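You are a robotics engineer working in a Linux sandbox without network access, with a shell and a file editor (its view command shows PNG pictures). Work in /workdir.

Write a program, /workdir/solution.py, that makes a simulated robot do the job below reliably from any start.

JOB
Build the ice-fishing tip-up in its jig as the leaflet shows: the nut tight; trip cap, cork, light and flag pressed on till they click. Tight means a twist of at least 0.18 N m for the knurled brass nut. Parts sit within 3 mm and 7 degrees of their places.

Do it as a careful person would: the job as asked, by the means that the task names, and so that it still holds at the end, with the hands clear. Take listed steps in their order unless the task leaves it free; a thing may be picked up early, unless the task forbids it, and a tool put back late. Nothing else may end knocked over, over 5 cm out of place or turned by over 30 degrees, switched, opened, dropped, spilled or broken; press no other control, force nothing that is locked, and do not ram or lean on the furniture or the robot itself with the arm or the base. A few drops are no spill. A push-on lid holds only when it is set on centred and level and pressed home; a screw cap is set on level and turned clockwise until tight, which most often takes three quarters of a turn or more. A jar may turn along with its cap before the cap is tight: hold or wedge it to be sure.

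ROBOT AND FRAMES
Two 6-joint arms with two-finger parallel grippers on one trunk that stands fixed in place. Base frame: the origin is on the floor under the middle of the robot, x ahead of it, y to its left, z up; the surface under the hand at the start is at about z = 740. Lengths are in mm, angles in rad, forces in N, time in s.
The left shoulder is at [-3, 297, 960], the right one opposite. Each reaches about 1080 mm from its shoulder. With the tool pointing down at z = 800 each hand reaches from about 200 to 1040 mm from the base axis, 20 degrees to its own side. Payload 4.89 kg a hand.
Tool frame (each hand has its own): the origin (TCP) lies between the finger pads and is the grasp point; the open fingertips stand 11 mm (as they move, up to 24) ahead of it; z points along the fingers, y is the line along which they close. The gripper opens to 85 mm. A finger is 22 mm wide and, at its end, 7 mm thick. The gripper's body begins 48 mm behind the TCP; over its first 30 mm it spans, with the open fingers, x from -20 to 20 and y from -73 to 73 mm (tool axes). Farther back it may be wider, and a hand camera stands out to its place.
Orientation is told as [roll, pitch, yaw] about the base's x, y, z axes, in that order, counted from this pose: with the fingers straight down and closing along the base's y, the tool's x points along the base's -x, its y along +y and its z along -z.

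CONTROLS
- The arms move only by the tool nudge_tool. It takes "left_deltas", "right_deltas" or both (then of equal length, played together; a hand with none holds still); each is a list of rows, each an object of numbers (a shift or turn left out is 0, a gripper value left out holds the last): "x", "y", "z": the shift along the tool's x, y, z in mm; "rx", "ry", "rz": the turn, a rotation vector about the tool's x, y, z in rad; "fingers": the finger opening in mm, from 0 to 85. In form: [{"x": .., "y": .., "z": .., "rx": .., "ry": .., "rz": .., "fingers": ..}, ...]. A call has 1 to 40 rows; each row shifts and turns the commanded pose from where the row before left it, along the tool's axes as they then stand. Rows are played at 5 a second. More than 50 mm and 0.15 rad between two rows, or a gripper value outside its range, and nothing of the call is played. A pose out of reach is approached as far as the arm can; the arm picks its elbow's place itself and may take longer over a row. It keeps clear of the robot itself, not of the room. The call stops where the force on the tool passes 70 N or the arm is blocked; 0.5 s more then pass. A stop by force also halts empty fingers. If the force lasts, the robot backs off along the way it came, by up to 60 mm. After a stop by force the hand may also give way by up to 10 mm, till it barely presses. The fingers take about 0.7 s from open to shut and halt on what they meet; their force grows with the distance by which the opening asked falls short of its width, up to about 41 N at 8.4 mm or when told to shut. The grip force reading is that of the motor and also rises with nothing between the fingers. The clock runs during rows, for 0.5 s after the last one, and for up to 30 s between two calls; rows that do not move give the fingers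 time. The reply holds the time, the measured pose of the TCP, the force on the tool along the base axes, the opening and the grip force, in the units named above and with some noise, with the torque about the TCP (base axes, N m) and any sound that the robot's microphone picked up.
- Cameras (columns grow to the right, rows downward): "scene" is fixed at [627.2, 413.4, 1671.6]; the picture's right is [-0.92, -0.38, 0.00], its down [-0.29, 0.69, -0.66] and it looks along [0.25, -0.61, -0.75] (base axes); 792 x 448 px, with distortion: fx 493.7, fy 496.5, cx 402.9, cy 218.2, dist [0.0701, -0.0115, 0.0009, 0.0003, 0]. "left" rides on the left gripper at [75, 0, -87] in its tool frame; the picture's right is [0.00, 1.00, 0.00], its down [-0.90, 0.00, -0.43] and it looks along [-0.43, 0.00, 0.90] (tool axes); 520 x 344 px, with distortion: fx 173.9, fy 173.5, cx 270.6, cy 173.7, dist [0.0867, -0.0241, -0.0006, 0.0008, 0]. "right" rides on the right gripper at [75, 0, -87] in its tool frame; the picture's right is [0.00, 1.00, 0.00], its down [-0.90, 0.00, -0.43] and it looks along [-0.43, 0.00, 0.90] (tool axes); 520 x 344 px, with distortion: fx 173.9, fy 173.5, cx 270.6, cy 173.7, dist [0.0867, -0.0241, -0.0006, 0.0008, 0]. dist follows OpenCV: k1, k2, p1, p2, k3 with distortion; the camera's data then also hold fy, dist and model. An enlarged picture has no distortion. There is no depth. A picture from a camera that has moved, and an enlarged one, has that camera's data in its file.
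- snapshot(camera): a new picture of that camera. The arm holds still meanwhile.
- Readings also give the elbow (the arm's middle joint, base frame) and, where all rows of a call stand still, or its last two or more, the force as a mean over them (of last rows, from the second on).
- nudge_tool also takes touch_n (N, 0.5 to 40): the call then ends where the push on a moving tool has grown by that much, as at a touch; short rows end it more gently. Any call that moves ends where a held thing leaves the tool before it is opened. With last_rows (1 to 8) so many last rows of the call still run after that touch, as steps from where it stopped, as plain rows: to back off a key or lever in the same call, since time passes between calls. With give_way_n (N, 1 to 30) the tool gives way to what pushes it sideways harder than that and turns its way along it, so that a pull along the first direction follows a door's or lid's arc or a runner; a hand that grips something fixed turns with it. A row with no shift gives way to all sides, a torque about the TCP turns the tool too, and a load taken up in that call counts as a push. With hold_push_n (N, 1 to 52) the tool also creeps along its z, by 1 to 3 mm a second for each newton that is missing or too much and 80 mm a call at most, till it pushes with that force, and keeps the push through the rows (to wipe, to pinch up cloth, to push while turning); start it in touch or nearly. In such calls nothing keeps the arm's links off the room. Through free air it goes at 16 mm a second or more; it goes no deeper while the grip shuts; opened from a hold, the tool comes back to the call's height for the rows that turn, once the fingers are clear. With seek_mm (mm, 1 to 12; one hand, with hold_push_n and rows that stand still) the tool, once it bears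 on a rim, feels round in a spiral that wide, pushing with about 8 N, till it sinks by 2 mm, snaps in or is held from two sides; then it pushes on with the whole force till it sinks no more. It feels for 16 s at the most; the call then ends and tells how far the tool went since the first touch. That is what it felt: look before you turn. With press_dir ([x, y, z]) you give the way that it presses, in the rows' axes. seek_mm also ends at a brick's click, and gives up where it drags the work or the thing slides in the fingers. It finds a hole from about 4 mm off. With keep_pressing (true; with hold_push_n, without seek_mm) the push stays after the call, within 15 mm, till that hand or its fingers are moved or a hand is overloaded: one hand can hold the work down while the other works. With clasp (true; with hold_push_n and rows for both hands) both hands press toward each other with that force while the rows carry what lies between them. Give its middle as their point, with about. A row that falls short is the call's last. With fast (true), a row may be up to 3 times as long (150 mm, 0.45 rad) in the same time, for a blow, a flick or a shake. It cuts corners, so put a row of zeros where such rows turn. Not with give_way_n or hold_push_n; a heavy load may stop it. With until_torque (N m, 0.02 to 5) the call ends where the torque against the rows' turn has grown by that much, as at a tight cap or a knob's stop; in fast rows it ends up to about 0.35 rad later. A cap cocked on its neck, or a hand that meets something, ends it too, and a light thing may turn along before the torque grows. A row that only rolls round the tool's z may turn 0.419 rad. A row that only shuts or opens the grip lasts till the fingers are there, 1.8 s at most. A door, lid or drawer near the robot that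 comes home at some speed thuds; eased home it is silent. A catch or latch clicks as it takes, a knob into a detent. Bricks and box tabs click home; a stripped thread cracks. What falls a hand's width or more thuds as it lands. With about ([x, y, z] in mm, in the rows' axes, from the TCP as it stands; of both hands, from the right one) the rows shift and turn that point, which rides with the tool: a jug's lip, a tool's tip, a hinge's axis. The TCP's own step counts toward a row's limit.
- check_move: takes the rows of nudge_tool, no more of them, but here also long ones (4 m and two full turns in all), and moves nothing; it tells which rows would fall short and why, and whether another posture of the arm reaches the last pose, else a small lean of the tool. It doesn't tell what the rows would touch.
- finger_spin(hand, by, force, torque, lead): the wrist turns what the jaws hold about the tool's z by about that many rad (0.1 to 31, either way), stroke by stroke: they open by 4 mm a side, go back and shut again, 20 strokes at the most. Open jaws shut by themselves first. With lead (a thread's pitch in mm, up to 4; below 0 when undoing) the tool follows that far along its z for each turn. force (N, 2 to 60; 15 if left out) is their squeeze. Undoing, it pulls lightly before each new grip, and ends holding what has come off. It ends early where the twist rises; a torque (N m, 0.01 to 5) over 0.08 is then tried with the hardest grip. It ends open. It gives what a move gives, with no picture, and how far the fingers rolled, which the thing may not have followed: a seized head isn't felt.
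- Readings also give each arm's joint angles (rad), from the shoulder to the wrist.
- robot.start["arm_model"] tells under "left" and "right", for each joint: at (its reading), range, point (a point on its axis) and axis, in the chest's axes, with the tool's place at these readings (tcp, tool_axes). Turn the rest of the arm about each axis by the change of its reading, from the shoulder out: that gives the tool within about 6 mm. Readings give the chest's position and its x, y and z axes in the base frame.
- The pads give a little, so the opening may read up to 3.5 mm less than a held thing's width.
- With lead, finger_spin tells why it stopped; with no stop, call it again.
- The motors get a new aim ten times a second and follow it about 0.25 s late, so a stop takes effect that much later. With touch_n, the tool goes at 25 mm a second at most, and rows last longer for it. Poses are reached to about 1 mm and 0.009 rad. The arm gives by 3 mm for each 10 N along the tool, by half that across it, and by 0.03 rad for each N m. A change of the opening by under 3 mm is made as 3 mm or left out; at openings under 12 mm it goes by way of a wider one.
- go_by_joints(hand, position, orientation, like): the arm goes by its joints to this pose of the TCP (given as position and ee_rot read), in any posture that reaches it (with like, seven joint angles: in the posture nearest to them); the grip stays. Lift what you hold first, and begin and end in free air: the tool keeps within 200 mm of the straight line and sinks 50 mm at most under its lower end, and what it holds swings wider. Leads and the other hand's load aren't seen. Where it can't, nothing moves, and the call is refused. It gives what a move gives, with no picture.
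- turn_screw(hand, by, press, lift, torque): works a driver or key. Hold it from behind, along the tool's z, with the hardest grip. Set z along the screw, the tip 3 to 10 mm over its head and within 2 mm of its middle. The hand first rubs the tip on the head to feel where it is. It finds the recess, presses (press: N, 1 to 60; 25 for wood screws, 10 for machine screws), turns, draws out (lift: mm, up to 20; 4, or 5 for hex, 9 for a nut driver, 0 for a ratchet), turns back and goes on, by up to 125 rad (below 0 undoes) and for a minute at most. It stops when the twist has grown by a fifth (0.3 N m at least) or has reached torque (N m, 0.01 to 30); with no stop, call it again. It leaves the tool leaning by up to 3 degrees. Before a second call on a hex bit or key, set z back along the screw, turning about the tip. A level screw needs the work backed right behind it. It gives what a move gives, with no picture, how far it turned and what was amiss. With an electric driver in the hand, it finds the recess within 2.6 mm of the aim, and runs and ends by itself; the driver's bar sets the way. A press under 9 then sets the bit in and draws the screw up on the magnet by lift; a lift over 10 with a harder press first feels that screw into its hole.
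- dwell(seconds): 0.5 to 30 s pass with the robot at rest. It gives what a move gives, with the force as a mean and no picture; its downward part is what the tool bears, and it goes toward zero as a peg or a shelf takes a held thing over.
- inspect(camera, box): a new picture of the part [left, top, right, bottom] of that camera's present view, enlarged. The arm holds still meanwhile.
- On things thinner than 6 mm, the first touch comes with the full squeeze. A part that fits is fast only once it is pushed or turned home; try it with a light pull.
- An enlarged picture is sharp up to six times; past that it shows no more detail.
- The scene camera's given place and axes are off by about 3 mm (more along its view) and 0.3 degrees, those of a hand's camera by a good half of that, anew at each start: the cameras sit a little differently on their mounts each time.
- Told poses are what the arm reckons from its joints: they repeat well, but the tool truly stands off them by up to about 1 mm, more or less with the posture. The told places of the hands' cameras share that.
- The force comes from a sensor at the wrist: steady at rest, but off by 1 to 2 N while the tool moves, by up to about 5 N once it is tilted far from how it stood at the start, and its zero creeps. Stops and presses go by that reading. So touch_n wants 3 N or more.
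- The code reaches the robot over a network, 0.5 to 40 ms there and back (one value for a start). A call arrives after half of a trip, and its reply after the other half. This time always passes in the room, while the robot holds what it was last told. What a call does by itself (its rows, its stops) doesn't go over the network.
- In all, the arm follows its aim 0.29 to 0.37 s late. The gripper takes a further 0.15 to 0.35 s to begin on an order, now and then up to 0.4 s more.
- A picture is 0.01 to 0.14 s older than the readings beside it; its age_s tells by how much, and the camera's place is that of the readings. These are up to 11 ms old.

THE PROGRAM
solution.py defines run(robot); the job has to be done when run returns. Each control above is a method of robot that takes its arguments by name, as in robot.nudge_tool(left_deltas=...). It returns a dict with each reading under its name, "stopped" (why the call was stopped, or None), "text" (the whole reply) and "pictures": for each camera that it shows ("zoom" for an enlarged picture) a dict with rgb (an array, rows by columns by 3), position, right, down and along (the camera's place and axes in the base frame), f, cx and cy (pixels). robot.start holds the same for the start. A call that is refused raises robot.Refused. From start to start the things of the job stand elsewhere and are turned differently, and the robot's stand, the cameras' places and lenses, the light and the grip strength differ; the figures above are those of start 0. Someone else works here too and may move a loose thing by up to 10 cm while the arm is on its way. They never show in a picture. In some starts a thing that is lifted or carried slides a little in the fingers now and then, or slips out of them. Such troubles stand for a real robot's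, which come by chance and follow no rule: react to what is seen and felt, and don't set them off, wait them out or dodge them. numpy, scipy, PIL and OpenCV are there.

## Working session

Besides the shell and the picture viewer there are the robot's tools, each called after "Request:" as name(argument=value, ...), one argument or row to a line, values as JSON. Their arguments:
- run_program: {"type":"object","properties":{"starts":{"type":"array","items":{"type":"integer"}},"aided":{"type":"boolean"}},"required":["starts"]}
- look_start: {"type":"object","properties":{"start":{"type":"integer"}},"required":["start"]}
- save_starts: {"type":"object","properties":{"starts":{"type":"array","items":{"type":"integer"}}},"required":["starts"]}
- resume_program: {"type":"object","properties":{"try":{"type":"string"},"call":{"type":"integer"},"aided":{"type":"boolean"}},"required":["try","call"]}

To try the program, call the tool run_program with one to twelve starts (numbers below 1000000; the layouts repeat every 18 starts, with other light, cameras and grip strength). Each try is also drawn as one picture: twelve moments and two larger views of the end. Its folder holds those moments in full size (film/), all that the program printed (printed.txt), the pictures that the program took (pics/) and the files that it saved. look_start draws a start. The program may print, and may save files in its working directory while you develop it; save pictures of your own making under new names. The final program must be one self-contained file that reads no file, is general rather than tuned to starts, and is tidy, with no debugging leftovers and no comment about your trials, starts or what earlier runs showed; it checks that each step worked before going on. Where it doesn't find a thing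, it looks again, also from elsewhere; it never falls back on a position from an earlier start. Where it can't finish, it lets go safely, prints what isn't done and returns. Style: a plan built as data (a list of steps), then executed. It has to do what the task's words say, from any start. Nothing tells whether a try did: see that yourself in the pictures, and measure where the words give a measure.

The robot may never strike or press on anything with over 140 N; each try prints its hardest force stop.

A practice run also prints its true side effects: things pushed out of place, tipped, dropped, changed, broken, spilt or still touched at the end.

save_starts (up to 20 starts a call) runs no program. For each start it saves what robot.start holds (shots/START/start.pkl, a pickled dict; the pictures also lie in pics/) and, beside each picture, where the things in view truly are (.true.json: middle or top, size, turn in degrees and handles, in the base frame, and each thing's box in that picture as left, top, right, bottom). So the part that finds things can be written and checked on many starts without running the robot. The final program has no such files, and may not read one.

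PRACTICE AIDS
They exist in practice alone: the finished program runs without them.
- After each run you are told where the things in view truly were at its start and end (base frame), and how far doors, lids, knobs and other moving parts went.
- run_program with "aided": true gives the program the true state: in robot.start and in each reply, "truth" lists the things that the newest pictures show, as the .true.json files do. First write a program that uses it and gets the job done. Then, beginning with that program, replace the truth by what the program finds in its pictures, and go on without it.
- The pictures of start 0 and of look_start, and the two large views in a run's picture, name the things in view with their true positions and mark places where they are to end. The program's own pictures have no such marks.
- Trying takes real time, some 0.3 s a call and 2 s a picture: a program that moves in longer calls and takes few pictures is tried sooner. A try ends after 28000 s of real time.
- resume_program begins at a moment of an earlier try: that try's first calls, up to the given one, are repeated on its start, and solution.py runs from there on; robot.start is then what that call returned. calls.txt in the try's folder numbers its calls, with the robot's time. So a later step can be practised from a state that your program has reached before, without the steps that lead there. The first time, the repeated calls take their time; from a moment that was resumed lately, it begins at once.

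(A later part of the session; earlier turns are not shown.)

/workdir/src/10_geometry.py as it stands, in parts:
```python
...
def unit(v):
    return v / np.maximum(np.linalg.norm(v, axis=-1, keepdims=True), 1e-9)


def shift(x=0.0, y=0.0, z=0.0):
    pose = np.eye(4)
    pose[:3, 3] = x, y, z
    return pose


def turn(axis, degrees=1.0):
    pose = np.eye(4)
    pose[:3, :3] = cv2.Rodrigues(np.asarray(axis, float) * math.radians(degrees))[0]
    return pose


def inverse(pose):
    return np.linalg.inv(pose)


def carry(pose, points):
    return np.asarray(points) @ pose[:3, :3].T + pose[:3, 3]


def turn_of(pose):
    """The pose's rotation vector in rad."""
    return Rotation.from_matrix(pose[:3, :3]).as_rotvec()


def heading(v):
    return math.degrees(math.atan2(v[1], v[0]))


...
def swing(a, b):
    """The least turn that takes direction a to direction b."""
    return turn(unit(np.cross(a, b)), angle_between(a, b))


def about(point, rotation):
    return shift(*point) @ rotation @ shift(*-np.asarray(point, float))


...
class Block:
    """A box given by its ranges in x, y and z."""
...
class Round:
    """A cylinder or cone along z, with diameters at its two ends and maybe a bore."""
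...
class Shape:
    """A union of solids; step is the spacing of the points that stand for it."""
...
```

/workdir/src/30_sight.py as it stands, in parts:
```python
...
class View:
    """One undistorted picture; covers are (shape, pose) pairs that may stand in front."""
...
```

View /workdir/pics/a.png

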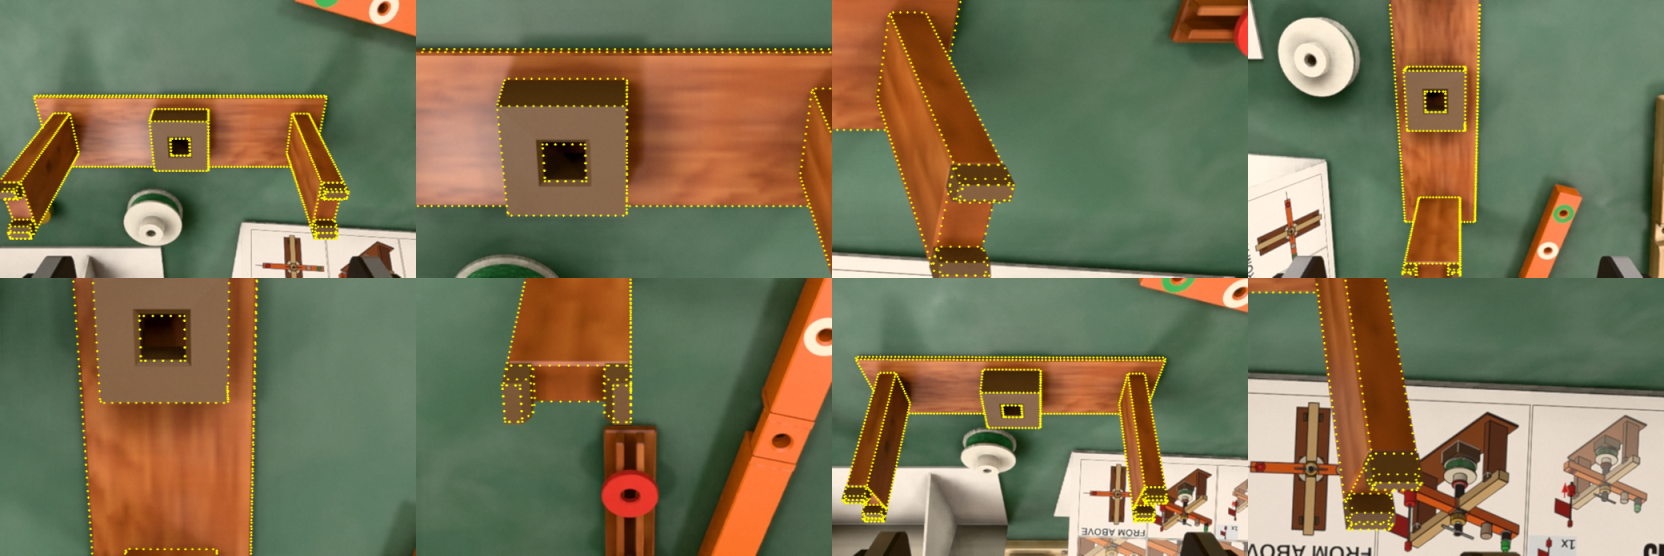

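View /workdir/pics/b.png

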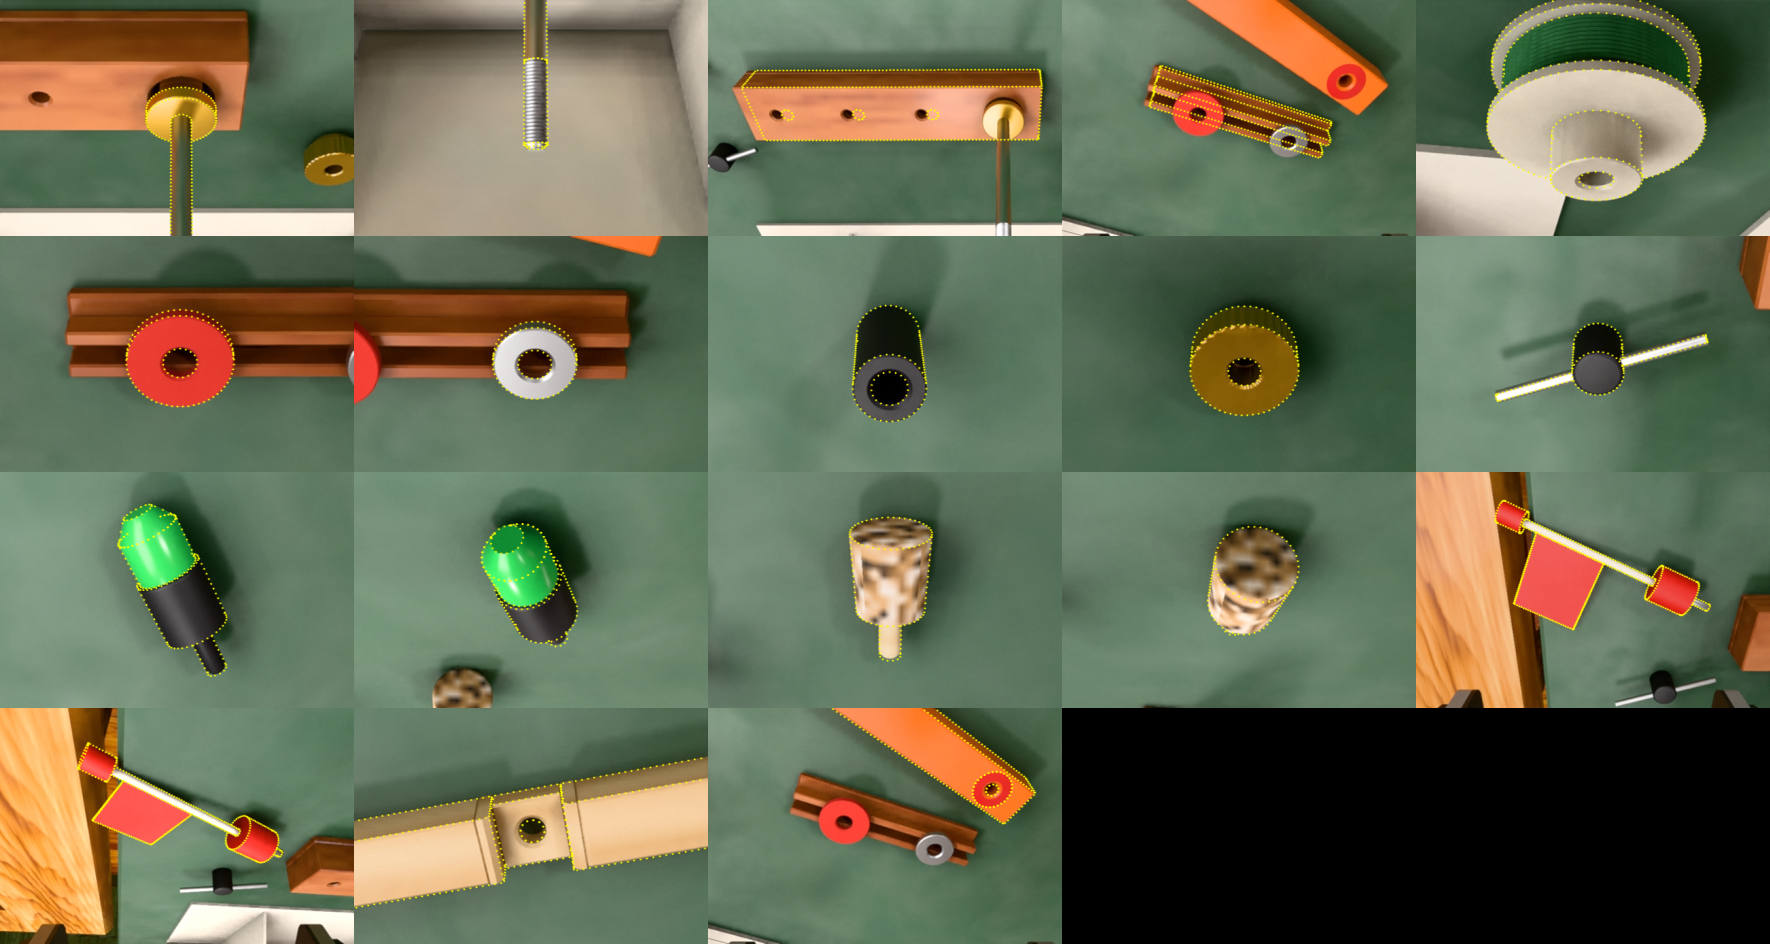

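```bash
cd /workdir; cat > src/40_arm.py <<'E'
# ---------------------------------------------------------------------------
# The working arm: its shape, its kinematics and its moves.
# ---------------------------------------------------------------------------

HAND, OTHER_HAND = "right", "left"
PAD_WIDTH = 22.0
CAMERA_MOUNT = shift(75, 0, -87) @ turn(Y, -25.5) @ turn(Z, 90)


def fingertip(opening):
    """How far the fingertips stand ahead of the TCP."""
    return float(np.interp(opening, (0, 20, 28, 40, 60, 72, 85), (23.8, 23.7, 23.3, 22.0, 18.6, 15.3, 11.0)))


def link(start, end, width, thickness):
    """A bar between two points."""
    start, end = np.array(start, float), np.array(end, float)
    ends = (-thickness / 2, np.linalg.norm(end - start) + thickness / 2)
    return Block(width, thickness, ends, pose=shift(*start) @ swing(Z, end - start))


@lru_cache(maxsize=None)
def fingers_shape(opening):
    half, tip = opening / 2, fingertip(opening)
    solids = []
    for side in (-1, 1):
        knuckle = (0, side * (58 + opening / 16), -70 - opening / 4)
        solids += [Block(PAD_WIDTH, (side * half, side * (half + 7.5)), (tip - 38, tip)),
                   Block(20, (side * (half + 7), side * (half + 13.5)), (tip - 50, tip - 7)),
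                   link((0, side * 13, -82), (0, side * (half + 8), tip - 47), 36, 13),
                   link(knuckle, (0, side * (half + 25), tip - 51), 28, 14)]
    return Shape(solids, 8)


GRIPPER_BODY = Shape([
    Block(36, 52, (-70, -48)), Block(40, 86, (-106, -66)), Round((-285, -104), 78),
    Block((-56, -30), 34, (-126, -84)), Block(28, 30, 28, pose=shift(82, 0, -102) @ turn(Y, -25.5)),
    link((36, 0, -123), (72, 0, -106), 14, 14)], 10)


class Kinematics:
    """A six-joint arm with three parallel middle joints, elbow up."""

    def __init__(self, model, chest):
        used = [0, 1, 3, 4, 5, 6]
        points, axes = np.array(model["point"])[used] + chest, np.array(model["axis"])[used]
        flat = points - np.outer((points - points[0]) @ axes[1], axes[1])
        self.base, self.limits = points[0], np.array(model["range"])[used]
        self.upper, self.fore = (np.linalg.norm(flat[i + 1] - flat[i]) for i in (1, 2))
        self.aside = (points[4] - points[0]) @ axes[1]
        self.wrist = abs((points[5] - points[4]) @ axes[4])
        self.tool = abs((np.array(model["tcp"]) + chest - points[4]) @ axes[5])
        self.reach = self.upper + self.fore + math.hypot(self.wrist, self.tool)

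    def frames(self, q):
        """Elbow, the wrist's three corners and the tool's pose."""
        out = np.array([math.cos(q[0]), math.sin(q[0]), 0])
        side = np.cross(Z, out)
        upper, fore, axis = (math.sin(a) * out + math.cos(a) * Z
                             for a in (q[1], q[1] + q[2], q[1] + q[2] - q[3] + math.pi / 2))
        elbow = self.base + self.upper * upper
        first = elbow + self.fore * fore
        second = first + self.aside * side
        third = second + self.wrist * axis
        z = math.sin(q[4]) * np.cross(side, axis) + math.cos(q[4]) * side
        x = -math.cos(q[5]) * axis - math.sin(q[5]) * np.cross(z, axis)
        pose = np.eye(4)
        pose[:3] = np.column_stack([x, np.cross(z, x), z, third + self.tool * z])
        return elbow, first, second, third, pose

    def pose(self, q):
        return self.frames(q)[-1]

    def joints(self, pose, spare=0.0):
        """Joint angles for a pose, or None unless it is reached with some mm to spare."""
        x, z = pose[:3, 0], pose[:3, 2]
        centre = pose[:3, 3] - self.tool * z - self.base
        radius = math.hypot(*centre[:2])
        if radius < 2 * self.aside:
            return None
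        pan = math.atan2(centre[1], centre[0]) - math.asin(self.aside / radius)
        out, side = np.array([math.cos(pan), math.sin(pan), 0]), np.array([-math.sin(pan), math.cos(pan), 0])
        if abs(z @ side) > 0.94:
            return None
        axis = unit(np.array([-side[1] * z[2], side[0] * z[2], side[1] * z[0] - side[0] * z[1]]))
        first = centre - self.wrist * axis
        far, high = first @ out, first[2]
        span = math.hypot(far, high)
        if not 200 < span < self.upper + self.fore - 4 - spare:
            return None
        elbow = math.acos((span ** 2 - self.upper ** 2 - self.fore ** 2) / (2 * self.upper * self.fore))
        shoulder = math.atan2(far, high) - math.asin(self.fore * math.sin(elbow) / span)
        pitch = shoulder + elbow + math.pi / 2 - math.atan2(axis @ out, axis[2])
        q = np.array([pan, shoulder, elbow, pitch, math.acos(z @ side), math.atan2(axis @ pose[:3, 1], -axis @ x)])
        margin = 0.03 + spare * 0.01
        return q if ((q > self.limits[:, 0] + margin) & (q < self.limits[:, 1] - margin)).all() else None

    def links(self, q):
        """Forearm and wrist housings as (start, end, radius)."""
        elbow, first, second, third, _ = self.frames(q)
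        side, axis = unit(second - first), unit(third - second)
        return [(elbow, first, 46), (first - 20 * side, second, 46), (second - 20 * axis, third, 46)]


def straight(start, end, step=40.0, turn_step=0.13):
    """Poses along the straight way to end, without start."""
    twist = turn_of(inverse(start) @ end)
    way = end[:3, 3] - start[:3, 3]
    n = max(1, math.ceil(max(np.linalg.norm(way) / step, np.linalg.norm(twist) / turn_step)))
    return [shift(*(way * k / n)) @ start @ turn(np.degrees(twist) * k / n) for k in range(1, n + 1)]


class Arm:
    """Sends poses to a hand as rows, and keeps its latest readings."""

    def __init__(self, robot, hand):
        self.robot, self.hand = robot, hand
        self.reading = robot.start
        self.aim = self.pose
        self.lens = robot.start["pictures"][hand]
        self.mount = CAMERA_MOUNT
        self.heard = ""

    def read(self, name):
        return np.array(self.reading[f"{self.hand}_{name}"], float)

    @property
    def pose(self):
        pose = shift(*self.read("position"))
        pose[:3, :3] = Rotation.from_euler("xyz", self.read("ee_rot")).as_matrix()
        return pose @ FINGERS_DOWN

    @property
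    def opening(self):
        return float(self.read("width"))

    def call(self, control, **arguments):
        """Run a control; afterwards the commanded pose is taken to lie near the measured one."""
        self.reading = getattr(self.robot, control)(**arguments)
        self.heard += self.reading["text"]
        pose = self.pose
        lead = np.clip(self.aim[:3, 3] - pose[:3, 3], -0.6, 0.6)
        lean = np.clip(turn_of(self.aim @ inverse(pose)), -0.0045, 0.0045)
        self.aim = shift(*lead) @ about(pose[:3, 3], turn(np.degrees(lean))) @ pose
        return self.reading["stopped"]

    def play(self, poses, fingers=None, **options):
        """Go through the poses; tells why the motion was stopped, or None."""
        for first in range(0, len(poses), 40):
            rows = []
            for pose in poses[first:first + 40]:
                delta = inverse(self.aim) @ pose
                rows.append(dict(zip(("x", "y", "z", "rx", "ry", "rz"), map(float, [*delta[:3, 3], *turn_of(delta)]))))
                self.aim = pose
            if fingers is not None:
                rows[0]["fingers"] = float(fingers)
            if stopped := self.call("nudge_tool", **{f"{self.hand}_deltas": rows}, **options):
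                return stopped
        return None

    def line(self, goal, step=40.0, **options):
        return self.play(straight(self.aim, goal, step), **options)

    def settle(self, goal, within=0.45):
        """Work off what is left of the way to a pose in free air."""
        for _ in range(3):
            error = goal[:3, 3] - self.pose[:3, 3]
            if np.linalg.norm(error) < within and np.linalg.norm(turn_of(inverse(self.pose) @ goal)) < 0.011:
                break
            self.line(shift(*(self.aim[:3, 3] - self.pose[:3, 3])) @ goal)

    def fingers(self, opening):
        self.play([self.aim], fingers=opening)

    def zoom(self, box):
        """A picture of a part of the camera's frame, as a view that remembers the tool's pose."""
        picture = self.robot.inspect(camera=self.hand, box=[int(round(v)) for v in box])["pictures"]["zoom"]
        axes = np.eye(4)
        axes[:3, :3] = Rotation.from_matrix(np.column_stack([picture[k] for k in ("right", "down", "along")])).as_matrix()
        tool = shift(*self.read("position")) @ axes @ inverse(CAMERA_MOUNT @ shift(*-inverse(CAMERA_MOUNT)[:3, 3] * 0))
        tool[:3, 3] = self.read("position")
        view = View(picture, tool @ self.mount, [(fingers_shape(round(self.opening)), tool), (GRIPPER_BODY, tool)])
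        view.tool = tool
        return view

    def look(self, points, border=8.0):
        """The largest picture that holds the points with a border (mm) round them."""
        local = carry(inverse(self.pose @ self.mount), points)
        local = local[local[:, 2] > 20] if (local[:, 2] > 20).any() else np.array([Z * 100])
        flat = np.clip(local[:, :2] / local[:, 2:], -1.6, 1.6)
        square = np.minimum((flat ** 2).sum(axis=1, keepdims=True), 2.0)
        uv = flat * (1 + self.lens["dist"][0] * square + self.lens["dist"][1] * square ** 2) * self.lens["f"]
        uv += self.lens["cx"], self.lens["cy"]
        size = np.array(self.lens["rgb"].shape[1::-1])
        margin = border * self.lens["f"] / np.median(local[:, 2])
        low, high = np.clip(uv.min(axis=0) - margin, 0, size), np.clip(uv.max(axis=0) + margin, 0, size)
        half = size / 2 * np.clip(((high - low) / size).max(), 1 / 5.5, 1)
        middle = np.clip((low + high) / 2, half, size - half)
        return self.zoom([*(middle - half), *(middle + half)])
E
cat > exp/collect.py <<'E'
import pickle
def run(robot):
    T={t['name']:t for t in robot.start['truth']}
    data=[]
    L=Arm(robot,'left'); L.line(shift(*L.pose[:2,3],1150)@FINGERS_DOWN); L.line(shift(330,520,1150)@FINGERS_DOWN)
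    A=Arm(robot,'right'); K=Kinematics(robot.start['arm_model']['right'],np.array(robot.start['chest position']))
    print(K.joints(A.pose).round(3),A.read('joint angles'),(K.pose(K.joints(A.pose))-A.pose).round(2).max())
    real=robot.inspect
    class Rb:
        def __getattr__(s,n): return getattr(robot,n)
        def inspect(s,**k):
            r=real(**k); s.last=r
            for t in r['truth']: T[t['name']]=t
            return r
    A.robot=Rb()
    def keep(tag,v): data.append(dict(tag=tag,pic=A.robot.last['pictures']['zoom'],tool=v.tool,w=A.opening))
    def goto(P):
        q0,q1=K.joints(A.aim),K.joints(P)
        if q1 is None: print('no reach',P[:3,3]); return False
        for n in range(1,200):
            ps=[A.aim]+[K.pose(q0+(q1-q0)*k/n) for k in range(1,n+1)]
            if all(len(straight(a,b,48,.145))==1 for a,b in zip(ps,ps[1:])): break
        s=A.play(ps[1:]+[P]); 
        if s: print(s)
        return True
    def polar(az,r,z,tilt=0,yaw=0): return shift(60,-420,z)@turn(Z,az)@shift(r)@turn(Y,-tilt)@turn(Z,yaw)@FINGERS_DOWN
    for az,r,t in [(-15,620,0),(15,620,0),(45,620,0),(42,830,8),(21,830,8),(0,830,8),(-21,830,8)]:
        goto(polar(az,r,1100,t)); keep('survey',A.zoom([130,0,410,185]))
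        if r>700: keep('wide',A.zoom([0,0,520,344]))
    sh=T['spool shaft']; J=shift(*sh['centre'][:2],740)@turn(Z,sh['yaw']+90)@shift(-20,225); c=J[:3,3]
    az=heading(c-K.base)
    for yaw,tilt,d in [(0,25,230),(-100,8,200),(100,8,200),(0,0,130),(-150,5,260)]:
        R=turn(Z,az)@turn(Y,-tilt)@turn(Z,yaw)@FINGERS_DOWN
        P=shift(*c+Z*60)@R@shift(-10,0,-d)
        if goto(P):
            keep('jig',A.look(carry(J,[[0,-125,0],[0,125,0],[0,-110,120],[0,110,120]]),15)); keep('jig',A.look(carry(J,[[0,0,20]]),40))
    for n,t in list(T.items()):
        if 'leaflet' in n: continue
        c=np.array(t['centre']); az=heading(c-K.base); r=np.linalg.norm((c-K.base)[:2])
        tilt=np.clip((r-820)/6,0,30)
        P=shift(*c)@turn(Z,az)@turn(Y,-tilt)@FINGERS_DOWN@shift(-10,0,-200)
        goto(shift(0,0,1040-P[2,3])@polar(az,min(r,800),P[2,3]))
        if goto(P): keep(n,A.look(c[None],max(t['size'])*.5+12))
        goto(shift(0,0,1040-P[2,3])@polar(az,min(r,800),P[2,3]))
    pickle.dump(dict(data=data,truth=T,jig=J),open('data.pkl','wb'))
E
cat > tools/build.sh <<'E'
#!/bin/bash
cd /workdir; python3 - "$@" <<'P'
import sys,glob
parts=[open(f).read().strip('\n') for f in sorted(glob.glob('src/*.py'))+sys.argv[1:]]
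open('solution.py','w').write('\n\n\n'.join(parts)+'\n')
P
python3 -m py_compile solution.py
E
chmod +x tools/build.sh; tools/build.sh exp/collect.py; python3 -c "
exec(open('solution.py').read()); print(CAMERA_MOUNT.round(3))"
```

```text
[[  0.     -0.903  -0.431  75.   ]
 [  1.      0.      0.      0.   ]
 [  0.     -0.431   0.903 -87.   ]
 [  0.      0.      0.      1.   ]]
```

Request:
run_program(
  starts=[36,37,38,39,40,41,42,43,44],
  aided=true,
)

```text
start 36: the program ran to its end; ended at 113 s after 91 calls; force stops 0; side effects: none; picture: runs/008_start36/film.png
truly, at the start (base frame, mm): spool shaft middle [910.0, -460.0, 824.0], turned -90.0 degrees; line spool middle [983.0, -267.0, 758.0], turned -64.0 degrees; red drag washer middle [870.0, 10.0, 756.0], turned -90.0 degrees; black guide tube middle [778.0, -403.0, 758.0], turned -75.0 degrees; pale cross stick middle [664.0, -103.0, 750.0], turned 100.0 degrees; orange flag stick middle [798.0, -26.0, 750.0], turned 76.0 degrees; steel top washer middle [870.0, 65.0, 756.0], turned -90.0 degrees; knurled brass nut middle [976.0, -386.0, 747.0], turned -80.0 degrees; black trip cap middle [956.0, -677.0, 749.0], turned 109.0 degrees; red signal flag middle [886.0, -724.0, 746.0], turned -23.0 degrees; green strike light middle [672.0, -324.0, 749.0], turned -155.0 degrees; hook cork middle [755.0, -338.0, 749.0], turned 11.0 degrees
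truly, at the end (base frame, mm): spool shaft middle [910.0, -460.0, 824.0], turned -90.0 degrees; line spool middle [983.0, -267.0, 758.0], turned -64.0 degrees; red drag washer middle [870.0, 10.0, 756.0], turned -90.0 degrees; black guide tube middle [778.0, -403.0, 758.0], turned -75.0 degrees; pale cross stick middle [664.0, -103.0, 750.0], turned 100.0 degrees; orange flag stick middle [798.0, -26.0, 750.0], turned 76.0 degrees; steel top washer middle [870.0, 65.0, 756.0], turned -90.0 degrees; knurled brass nut middle [976.0, -386.0, 747.0], turned -80.0 degrees; black trip cap middle [956.0, -677.0, 749.0], turned 109.0 degrees; red signal flag middle [886.0, -724.0, 746.0], turned -23.0 degrees; green strike light middle [672.0, -324.0, 749.0], turned -155.0 degrees; hook cork middle [755.0, -338.0, 749.0], turned 11.0 degrees; tin of beeswax middle [690.0, -850.0, 737.0], turned 0.0 degrees; checker middle [823.0, -927.0, 730.0], turned 0.0 degrees; checker middle [775.0, -975.0, 730.0], turned 0.0 degrees; checker middle [875.0, -975.0, 730.0], turned 0.0 degrees
[-0.402 -0.319  1.914  1.595  1.571 -0.402] [-0.403 -0.319  0.     1.913  1.595  1.571 -0.401] 0.0

start 37: the program ran to its end; ended at 111 s after 91 calls; force stops 0; side effects: none; picture: runs/008_start37/film.png
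truly, at the start (base frame, mm): spool shaft middle [910.0, -460.0, 824.0], turned -90.0 degrees; line spool middle [975.0, -147.0, 758.0], turned -72.0 degrees; red drag washer middle [870.0, 10.0, 756.0], turned -90.0 degrees; black guide tube middle [833.0, -438.0, 758.0], turned -7.0 degrees; pale cross stick middle [700.0, 35.0, 750.0], turned 70.0 degrees; orange flag stick middle [782.0, 69.0, 750.0], turned 90.0 degrees; steel top washer middle [870.0, 65.0, 756.0], turned -90.0 degrees; knurled brass nut middle [742.0, -513.0, 747.0], turned 40.0 degrees; black trip cap middle [650.0, -625.0, 749.0], turned 95.0 degrees; red signal flag middle [704.0, -613.0, 750.0], turned -78.0 degrees; green strike light middle [866.0, -306.0, 754.0], turned -5.0 degrees; hook cork middle [977.0, -369.0, 749.0], turned 153.0 degrees
truly, at the end (base frame, mm): spool shaft middle [910.0, -460.0, 824.0], turned -90.0 degrees; line spool middle [975.0, -147.0, 758.0], turned -72.0 degrees; red drag washer middle [870.0, 10.0, 756.0], turned -90.0 degrees; black guide tube middle [833.0, -438.0, 758.0], turned -7.0 degrees; pale cross stick middle [700.0, 35.0, 750.0], turned 70.0 degrees; orange flag stick middle [782.0, 69.0, 750.0], turned 90.0 degrees; steel top washer middle [870.0, 65.0, 756.0], turned -90.0 degrees; knurled brass nut middle [742.0, -513.0, 747.0], turned 40.0 degrees; black trip cap middle [650.0, -625.0, 749.0], turned 95.0 degrees; red signal flag middle [704.0, -613.0, 750.0], turned -78.0 degrees; green strike light middle [866.0, -306.0, 754.0], turned -5.0 degrees; hook cork middle [977.0, -369.0, 749.0], turned 153.0 degrees; tin of beeswax middle [690.0, -850.0, 737.0], turned 0.0 degrees; checker middle [823.0, -927.0, 730.0], turned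 0.0 degrees; checker middle [775.0, -975.0, 730.0], turned 0.0 degrees; checker middle [875.0, -975.0, 730.0], turned 0.0 degrees
[-0.626 -0.115  1.899  1.786  1.57  -0.626] [-0.627 -0.115  0.     1.899  1.785  1.569 -0.625] 0.0

start 38: the program ran to its end; ended at 112 s after 91 calls; force stops 0; side effects: none; picture: runs/008_start38/film.png
truly, at the start (base frame, mm): spool shaft middle [910.0, -460.0, 824.0], turned -90.0 degrees; line spool middle [667.0, -564.0, 758.0], turned 9.0 degrees; red drag washer middle [870.0, 10.0, 756.0], turned -90.0 degrees; black guide tube middle [783.0, -583.0, 758.0], turned 165.0 degrees; pale cross stick middle [961.0, -50.0, 750.0], turned -84.0 degrees; orange flag stick middle [772.0, 4.0, 750.0], turned 89.0 degrees; steel top washer middle [870.0, 65.0, 756.0], turned -90.0 degrees; knurled brass nut middle [772.0, -318.0, 747.0], turned -90.0 degrees; black trip cap middle [950.0, -400.0, 749.0], turned 161.0 degrees; red signal flag middle [774.0, -419.0, 746.0], turned -116.0 degrees; green strike light middle [745.0, -544.0, 749.0], turned -179.0 degrees; hook cork middle [958.0, -283.0, 749.0], turned 24.0 degrees
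truly, at the end (base frame, mm): spool shaft middle [910.0, -460.0, 824.0], turned -90.0 degrees; line spool middle [667.0, -564.0, 758.0], turned 9.0 degrees; red drag washer middle [870.0, 10.0, 756.0], turned -90.0 degrees; black guide tube middle [783.0, -583.0, 758.0], turned 165.0 degrees; pale cross stick middle [961.0, -50.0, 750.0], turned -84.0 degrees; orange flag stick middle [772.0, 4.0, 750.0], turned 89.0 degrees; steel top washer middle [870.0, 65.0, 756.0], turned -90.0 degrees; knurled brass nut middle [772.0, -318.0, 747.0], turned -90.0 degrees; black trip cap middle [950.0, -400.0, 749.0], turned 161.0 degrees; red signal flag middle [774.0, -419.0, 746.0], turned -116.0 degrees; green strike light middle [745.0, -544.0, 749.0], turned -179.0 degrees; hook cork middle [958.0, -283.0, 749.0], turned 24.0 degrees; tin of beeswax middle [690.0, -850.0, 737.0], turned 0.0 degrees; checker middle [823.0, -927.0, 730.0], turned 0.0 degrees; checker middle [775.0, -975.0, 730.0], turned 0.0 degrees; checker middle [875.0, -975.0, 730.0], turned 0.0 degrees
[-0.438 -0.041  1.691  1.65   1.571 -0.438] [-0.438 -0.04   0.     1.691  1.649  1.571 -0.438] 0.0

start 39: the program ran to its end; ended at 118 s after 91 calls; force stops 0; side effects: none; picture: runs/008_start39/film.png
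truly, at the start (base frame, mm): spool shaft middle [910.0, -460.0, 824.0], turned -90.0 degrees; line spool middle [706.0, -604.0, 758.0], turned 113.0 degrees; red drag washer middle [870.0, 10.0, 756.0], turned -90.0 degrees; black guide tube middle [728.0, -181.0, 758.0], turned -142.0 degrees; pale cross stick middle [683.0, 133.0, 750.0], turned 66.0 degrees; orange flag stick middle [783.0, 23.0, 750.0], turned -93.0 degrees; steel top washer middle [869.0, 56.0, 756.0], turned -90.0 degrees; knurled brass nut middle [845.0, -442.0, 747.0], turned -146.0 degrees; black trip cap middle [795.0, -246.0, 749.0], turned -175.0 degrees; red signal flag middle [980.0, -663.0, 746.0], turned -21.0 degrees; green strike light middle [866.0, -626.0, 749.0], turned 66.0 degrees; hook cork middle [643.0, -307.0, 749.0], turned 168.0 degrees
truly, at the end (base frame, mm): spool shaft middle [910.0, -460.0, 824.0], turned -90.0 degrees; line spool middle [706.0, -604.0, 758.0], turned 113.0 degrees; red drag washer middle [870.0, 10.0, 756.0], turned -90.0 degrees; black guide tube middle [728.0, -181.0, 758.0], turned -142.0 degrees; pale cross stick middle [683.0, 133.0, 750.0], turned 66.0 degrees; orange flag stick middle [783.0, 23.0, 750.0], turned -93.0 degrees; steel top washer middle [869.0, 56.0, 756.0], turned -90.0 degrees; knurled brass nut middle [845.0, -442.0, 747.0], turned -146.0 degrees; black trip cap middle [795.0, -246.0, 749.0], turned -175.0 degrees; red signal flag middle [980.0, -663.0, 746.0], turned -21.0 degrees; green strike light middle [866.0, -626.0, 749.0], turned 66.0 degrees; hook cork middle [643.0, -307.0, 749.0], turned 168.0 degrees; tin of beeswax middle [690.0, -850.0, 737.0], turned 0.0 degrees; checker middle [823.0, -927.0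, 730.0], turned 0.0 degrees; checker middle [775.0, -975.0, 730.0], turned 0.0 degrees; checker middle [875.0, -975.0, 730.0], turned 0.0 degrees
[-0.271 -0.296  1.835  1.539  1.573 -0.273] [-0.271 -0.297  0.     1.834  1.539  1.573 -0.272] 0.0

start 40: the program ran to its end; ended at 110 s after 87 calls; force stops 0; side effects: none; picture: runs/008_start40/film.png
truly, at the start (base frame, mm): spool shaft middle [910.0, -510.0, 824.0], turned -90.0 degrees; line spool middle [779.0, -445.0, 758.0], turned -78.0 degrees; red drag washer middle [870.0, -40.0, 756.0], turned -90.0 degrees; black guide tube middle [808.0, -542.0, 758.0], turned -161.0 degrees; pale cross stick middle [662.0, -73.0, 750.0], turned -100.0 degrees; orange flag stick middle [814.0, -3.0, 750.0], turned -92.0 degrees; steel top washer middle [870.0, 15.0, 756.0], turned -90.0 degrees; knurled brass nut middle [984.0, -400.0, 747.0], turned -24.0 degrees; black trip cap middle [652.0, -591.0, 749.0], turned 53.0 degrees; red signal flag middle [735.0, -612.0, 746.0], turned 67.0 degrees; green strike light middle [790.0, -343.0, 749.0], turned 93.0 degrees; hook cork middle [725.0, -297.0, 749.0], turned 32.0 degrees
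truly, at the end (base frame, mm): spool shaft middle [910.0, -510.0, 824.0], turned -90.0 degrees; line spool middle [779.0, -445.0, 758.0], turned -78.0 degrees; red drag washer middle [870.0, -40.0, 756.0], turned -90.0 degrees; black guide tube middle [808.0, -542.0, 758.0], turned -161.0 degrees; pale cross stick middle [662.0, -73.0, 750.0], turned -100.0 degrees; orange flag stick middle [814.0, -3.0, 750.0], turned -92.0 degrees; steel top washer middle [870.0, 15.0, 756.0], turned -90.0 degrees; black trip cap middle [652.0, -591.0, 749.0], turned 53.0 degrees; red signal flag middle [735.0, -612.0, 746.0], turned 67.0 degrees; green strike light middle [790.0, -343.0, 749.0], turned 93.0 degrees; hook cork middle [725.0, -297.0, 749.0], turned 32.0 degrees; tin of beeswax middle [690.0, -900.0, 737.0], turned 0.0 degrees; checker middle [775.0, -1025.0, 730.0], turned 0.0 degrees; checker middle [823.0, -977.0, 730.0], turned 0.0 degrees; checker middle [827.0, -1075.0, 730.0], turned 0.0 degrees; checker middle [875.0, -1025.0, 730.0], turned 0.0 degrees
[-0.52  -0.02   1.759  1.74   1.57  -0.52 ] [-0.52  -0.021  0.     1.758  1.74   1.569 -0.52 ] 0.0

start 41: the program ran to its end; ended at 118 s after 91 calls; force stops 0; side effects: none; picture: runs/008_start41/film.png
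truly, at the start (base frame, mm): spool shaft middle [910.0, -460.0, 824.0], turned -90.0 degrees; line spool middle [780.0, -513.0, 758.0], turned 164.0 degrees; red drag washer middle [870.0, 10.0, 756.0], turned -90.0 degrees; black guide tube middle [849.0, -637.0, 758.0], turned -11.0 degrees; pale cross stick middle [735.0, 94.0, 750.0], turned 107.0 degrees; orange flag stick middle [1009.0, -127.0, 750.0], turned -108.0 degrees; steel top washer middle [870.0, 65.0, 756.0], turned -90.0 degrees; knurled brass nut middle [986.0, -568.0, 747.0], turned -88.0 degrees; black trip cap middle [708.0, -596.0, 749.0], turned -133.0 degrees; red signal flag middle [805.0, -663.0, 746.0], turned 2.0 degrees; green strike light middle [802.0, -606.0, 749.0], turned 29.0 degrees; hook cork middle [703.0, -377.0, 749.0], turned -140.0 degrees
truly, at the end (base frame, mm): spool shaft middle [910.0, -460.0, 824.0], turned -90.0 degrees; line spool middle [780.0, -513.0, 758.0], turned 164.0 degrees; red drag washer middle [870.0, 10.0, 756.0], turned -90.0 degrees; black guide tube middle [849.0, -637.0, 758.0], turned -11.0 degrees; pale cross stick middle [735.0, 94.0, 750.0], turned 107.0 degrees; orange flag stick middle [1009.0, -127.0, 750.0], turned -108.0 degrees; steel top washer middle [870.0, 65.0, 756.0], turned -90.0 degrees; knurled brass nut middle [986.0, -568.0, 747.0], turned -88.0 degrees; black trip cap middle [708.0, -596.0, 749.0], turned -133.0 degrees; red signal flag middle [805.0, -663.0, 746.0], turned 2.0 degrees; green strike light middle [802.0, -606.0, 749.0], turned 29.0 degrees; hook cork middle [703.0, -377.0, 749.0], turned -140.0 degrees; tin of beeswax middle [690.0, -850.0, 737.0], turned 0.0 degrees; checker middle [823.0, -927.0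, 730.0], turned 0.0 degrees; checker middle [775.0, -975.0, 730.0], turned 0.0 degrees; checker middle [875.0, -975.0, 730.0], turned 0.0 degrees
[-0.458 -0.191  1.972  1.781  1.571 -0.458] [-0.457 -0.19   0.     1.972  1.78   1.571 -0.457] 0.0

start 42: the program ran to its end; ended at 118 s after 91 calls; force stops 0; side effects: none; picture: runs/008_start42/film.png
truly, at the start (base frame, mm): spool shaft middle [910.0, -460.0, 824.0], turned -90.0 degrees; line spool middle [977.0, -455.0, 758.0], turned 70.0 degrees; red drag washer middle [870.0, 10.0, 756.0], turned -90.0 degrees; black guide tube middle [644.0, -475.0, 758.0], turned -150.0 degrees; pale cross stick middle [868.0, -81.0, 750.0], turned -174.0 degrees; orange flag stick middle [765.0, 88.0, 750.0], turned 108.0 degrees; steel top washer middle [870.0, 65.0, 756.0], turned -90.0 degrees; knurled brass nut middle [984.0, -641.0, 747.0], turned 33.0 degrees; black trip cap middle [783.0, -296.0, 749.0], turned -167.0 degrees; red signal flag middle [953.0, -671.0, 746.0], turned -160.0 degrees; green strike light middle [799.0, -678.0, 749.0], turned -50.0 degrees; hook cork middle [872.0, -299.0, 754.0], turned -178.0 degrees
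truly, at the end (base frame, mm): spool shaft middle [910.0, -460.0, 824.0], turned -90.0 degrees; line spool middle [977.0, -455.0, 758.0], turned 70.0 degrees; red drag washer middle [870.0, 10.0, 756.0], turned -90.0 degrees; black guide tube middle [644.0, -475.0, 758.0], turned -150.0 degrees; pale cross stick middle [868.0, -81.0, 750.0], turned -174.0 degrees; orange flag stick middle [765.0, 88.0, 750.0], turned 108.0 degrees; steel top washer middle [870.0, 65.0, 756.0], turned -90.0 degrees; knurled brass nut middle [984.0, -641.0, 747.0], turned 33.0 degrees; black trip cap middle [783.0, -296.0, 749.0], turned -167.0 degrees; red signal flag middle [953.0, -671.0, 746.0], turned -160.0 degrees; green strike light middle [799.0, -678.0, 749.0], turned -50.0 degrees; tin of beeswax middle [690.0, -850.0, 737.0], turned 0.0 degrees; checker middle [823.0, -927.0, 730.0], turned 0.0 degrees; checker middle [775.0, -975.0, 730.0], turned 0.0 degrees; checker middle [875.0, -975.0, 730.0], turned 0.0 degrees; checker middle [924.0, -927.0, 730.0], turned 0.0 degrees
[-0.664 -0.234  2.054  1.823  1.571 -0.664] [-0.665 -0.234  0.     2.054  1.822  1.571 -0.663] 0.0

start 43: the program ran to its end; ended at 109 s after 87 calls; force stops 0; side effects: none; picture: runs/008_start43/film.png
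truly, at the start (base frame, mm): spool shaft middle [969.0, -318.0, 824.0], turned -45.0 degrees; line spool middle [879.0, -131.0, 758.0], turned -12.0 degrees; red drag washer middle [608.0, -14.0, 756.0], turned -45.0 degrees; black guide tube middle [611.0, -325.0, 758.0], turned -37.0 degrees; pale cross stick middle [440.0, -21.0, 750.0], turned -51.0 degrees; orange flag stick middle [679.0, -160.0, 750.0], turned -81.0 degrees; steel top washer middle [579.0, 14.0, 756.0], turned -43.0 degrees; knurled brass nut middle [1009.0, -456.0, 747.0], turned 48.0 degrees; black trip cap middle [946.0, -263.0, 749.0], turned 13.0 degrees; red signal flag middle [896.0, -503.0, 746.0], turned 112.0 degrees; green strike light middle [1078.0, -483.0, 749.0], turned -107.0 degrees; hook cork middle [856.0, -357.0, 749.0], turned -166.0 degrees; tip-up leaflet middle [756.0, 157.0, 873.0], turned -47.0 degrees
truly, at the end (base frame, mm): spool shaft middle [969.0, -318.0, 824.0], turned -45.0 degrees; line spool middle [879.0, -131.0, 758.0], turned -12.0 degrees; red drag washer middle [608.0, -14.0, 756.0], turned -45.0 degrees; black guide tube middle [611.0, -325.0, 758.0], turned -37.0 degrees; pale cross stick middle [440.0, -21.0, 750.0], turned -51.0 degrees; orange flag stick middle [679.0, -160.0, 750.0], turned -81.0 degrees; steel top washer middle [579.0, 14.0, 756.0], turned -43.0 degrees; knurled brass nut middle [1009.0, -456.0, 747.0], turned 48.0 degrees; black trip cap middle [946.0, -263.0, 749.0], turned 13.0 degrees; red signal flag middle [896.0, -503.0, 746.0], turned 112.0 degrees; green strike light middle [1078.0, -483.0, 749.0], turned -107.0 degrees; hook cork middle [856.0, -357.0, 749.0], turned -166.0 degrees; tin of beeswax middle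 [1089.0, -750.0, 737.0], turned 45.0 degrees
[-0.484 -0.309  1.876  1.567  1.571 -0.484] [-0.483 -0.309  0.     1.876  1.567  1.571 -0.483] 0.0

start 44: the program ran to its end; ended at 112 s after 91 calls; force stops 0; side effects: none; picture: runs/008_start44/film.png
truly, at the start (base frame, mm): spool shaft middle [910.0, -460.0, 824.0], turned -90.0 degrees; line spool middle [789.0, -154.0, 758.0], turned 142.0 degrees; red drag washer middle [870.0, 10.0, 756.0], turned -90.0 degrees; black guide tube middle [693.0, -399.0, 758.0], turned -24.0 degrees; pale cross stick middle [692.0, 13.0, 750.0], turned -99.0 degrees; orange flag stick middle [803.0, 77.0, 750.0], turned 98.0 degrees; steel top washer middle [870.0, 65.0, 756.0], turned -90.0 degrees; knurled brass nut middle [846.0, -651.0, 747.0], turned -170.0 degrees; black trip cap middle [975.0, -248.0, 749.0], turned -170.0 degrees; red signal flag middle [938.0, -687.0, 746.0], turned 131.0 degrees; green strike light middle [643.0, -538.0, 749.0], turned -65.0 degrees; hook cork middle [698.0, -305.0, 749.0], turned -155.0 degrees
truly, at the end (base frame, mm): spool shaft middle [910.0, -460.0, 824.0], turned -90.0 degrees; line spool middle [789.0, -154.0, 758.0], turned 142.0 degrees; red drag washer middle [870.0, 10.0, 756.0], turned -90.0 degrees; black guide tube middle [693.0, -399.0, 758.0], turned -24.0 degrees; pale cross stick middle [692.0, 13.0, 750.0], turned -99.0 degrees; orange flag stick middle [803.0, 77.0, 750.0], turned 98.0 degrees; steel top washer middle [870.0, 65.0, 756.0], turned -90.0 degrees; knurled brass nut middle [846.0, -651.0, 747.0], turned -170.0 degrees; black trip cap middle [975.0, -248.0, 749.0], turned -170.0 degrees; red signal flag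 middle [938.0, -687.0, 746.0], turned 131.0 degrees; green strike light middle [643.0, -538.0, 749.0], turned -65.0 degrees; hook cork middle [698.0, -305.0, 749.0], turned -155.0 degrees; tin of beeswax middle [690.0, -850.0, 737.0], turned 0.0 degrees; checker middle [823.0, -927.0, 730.0], turned 0.0 degrees; checker middle [775.0, -975.0, 730.0], turned 0.0 degrees; checker middle [875.0, -975.0, 730.0], turned 0.0 degrees
[-0.566 -0.321  2.088  1.768  1.572 -0.566] [-0.567 -0.321  0.     2.087  1.768  1.571 -0.567] 0.0
```

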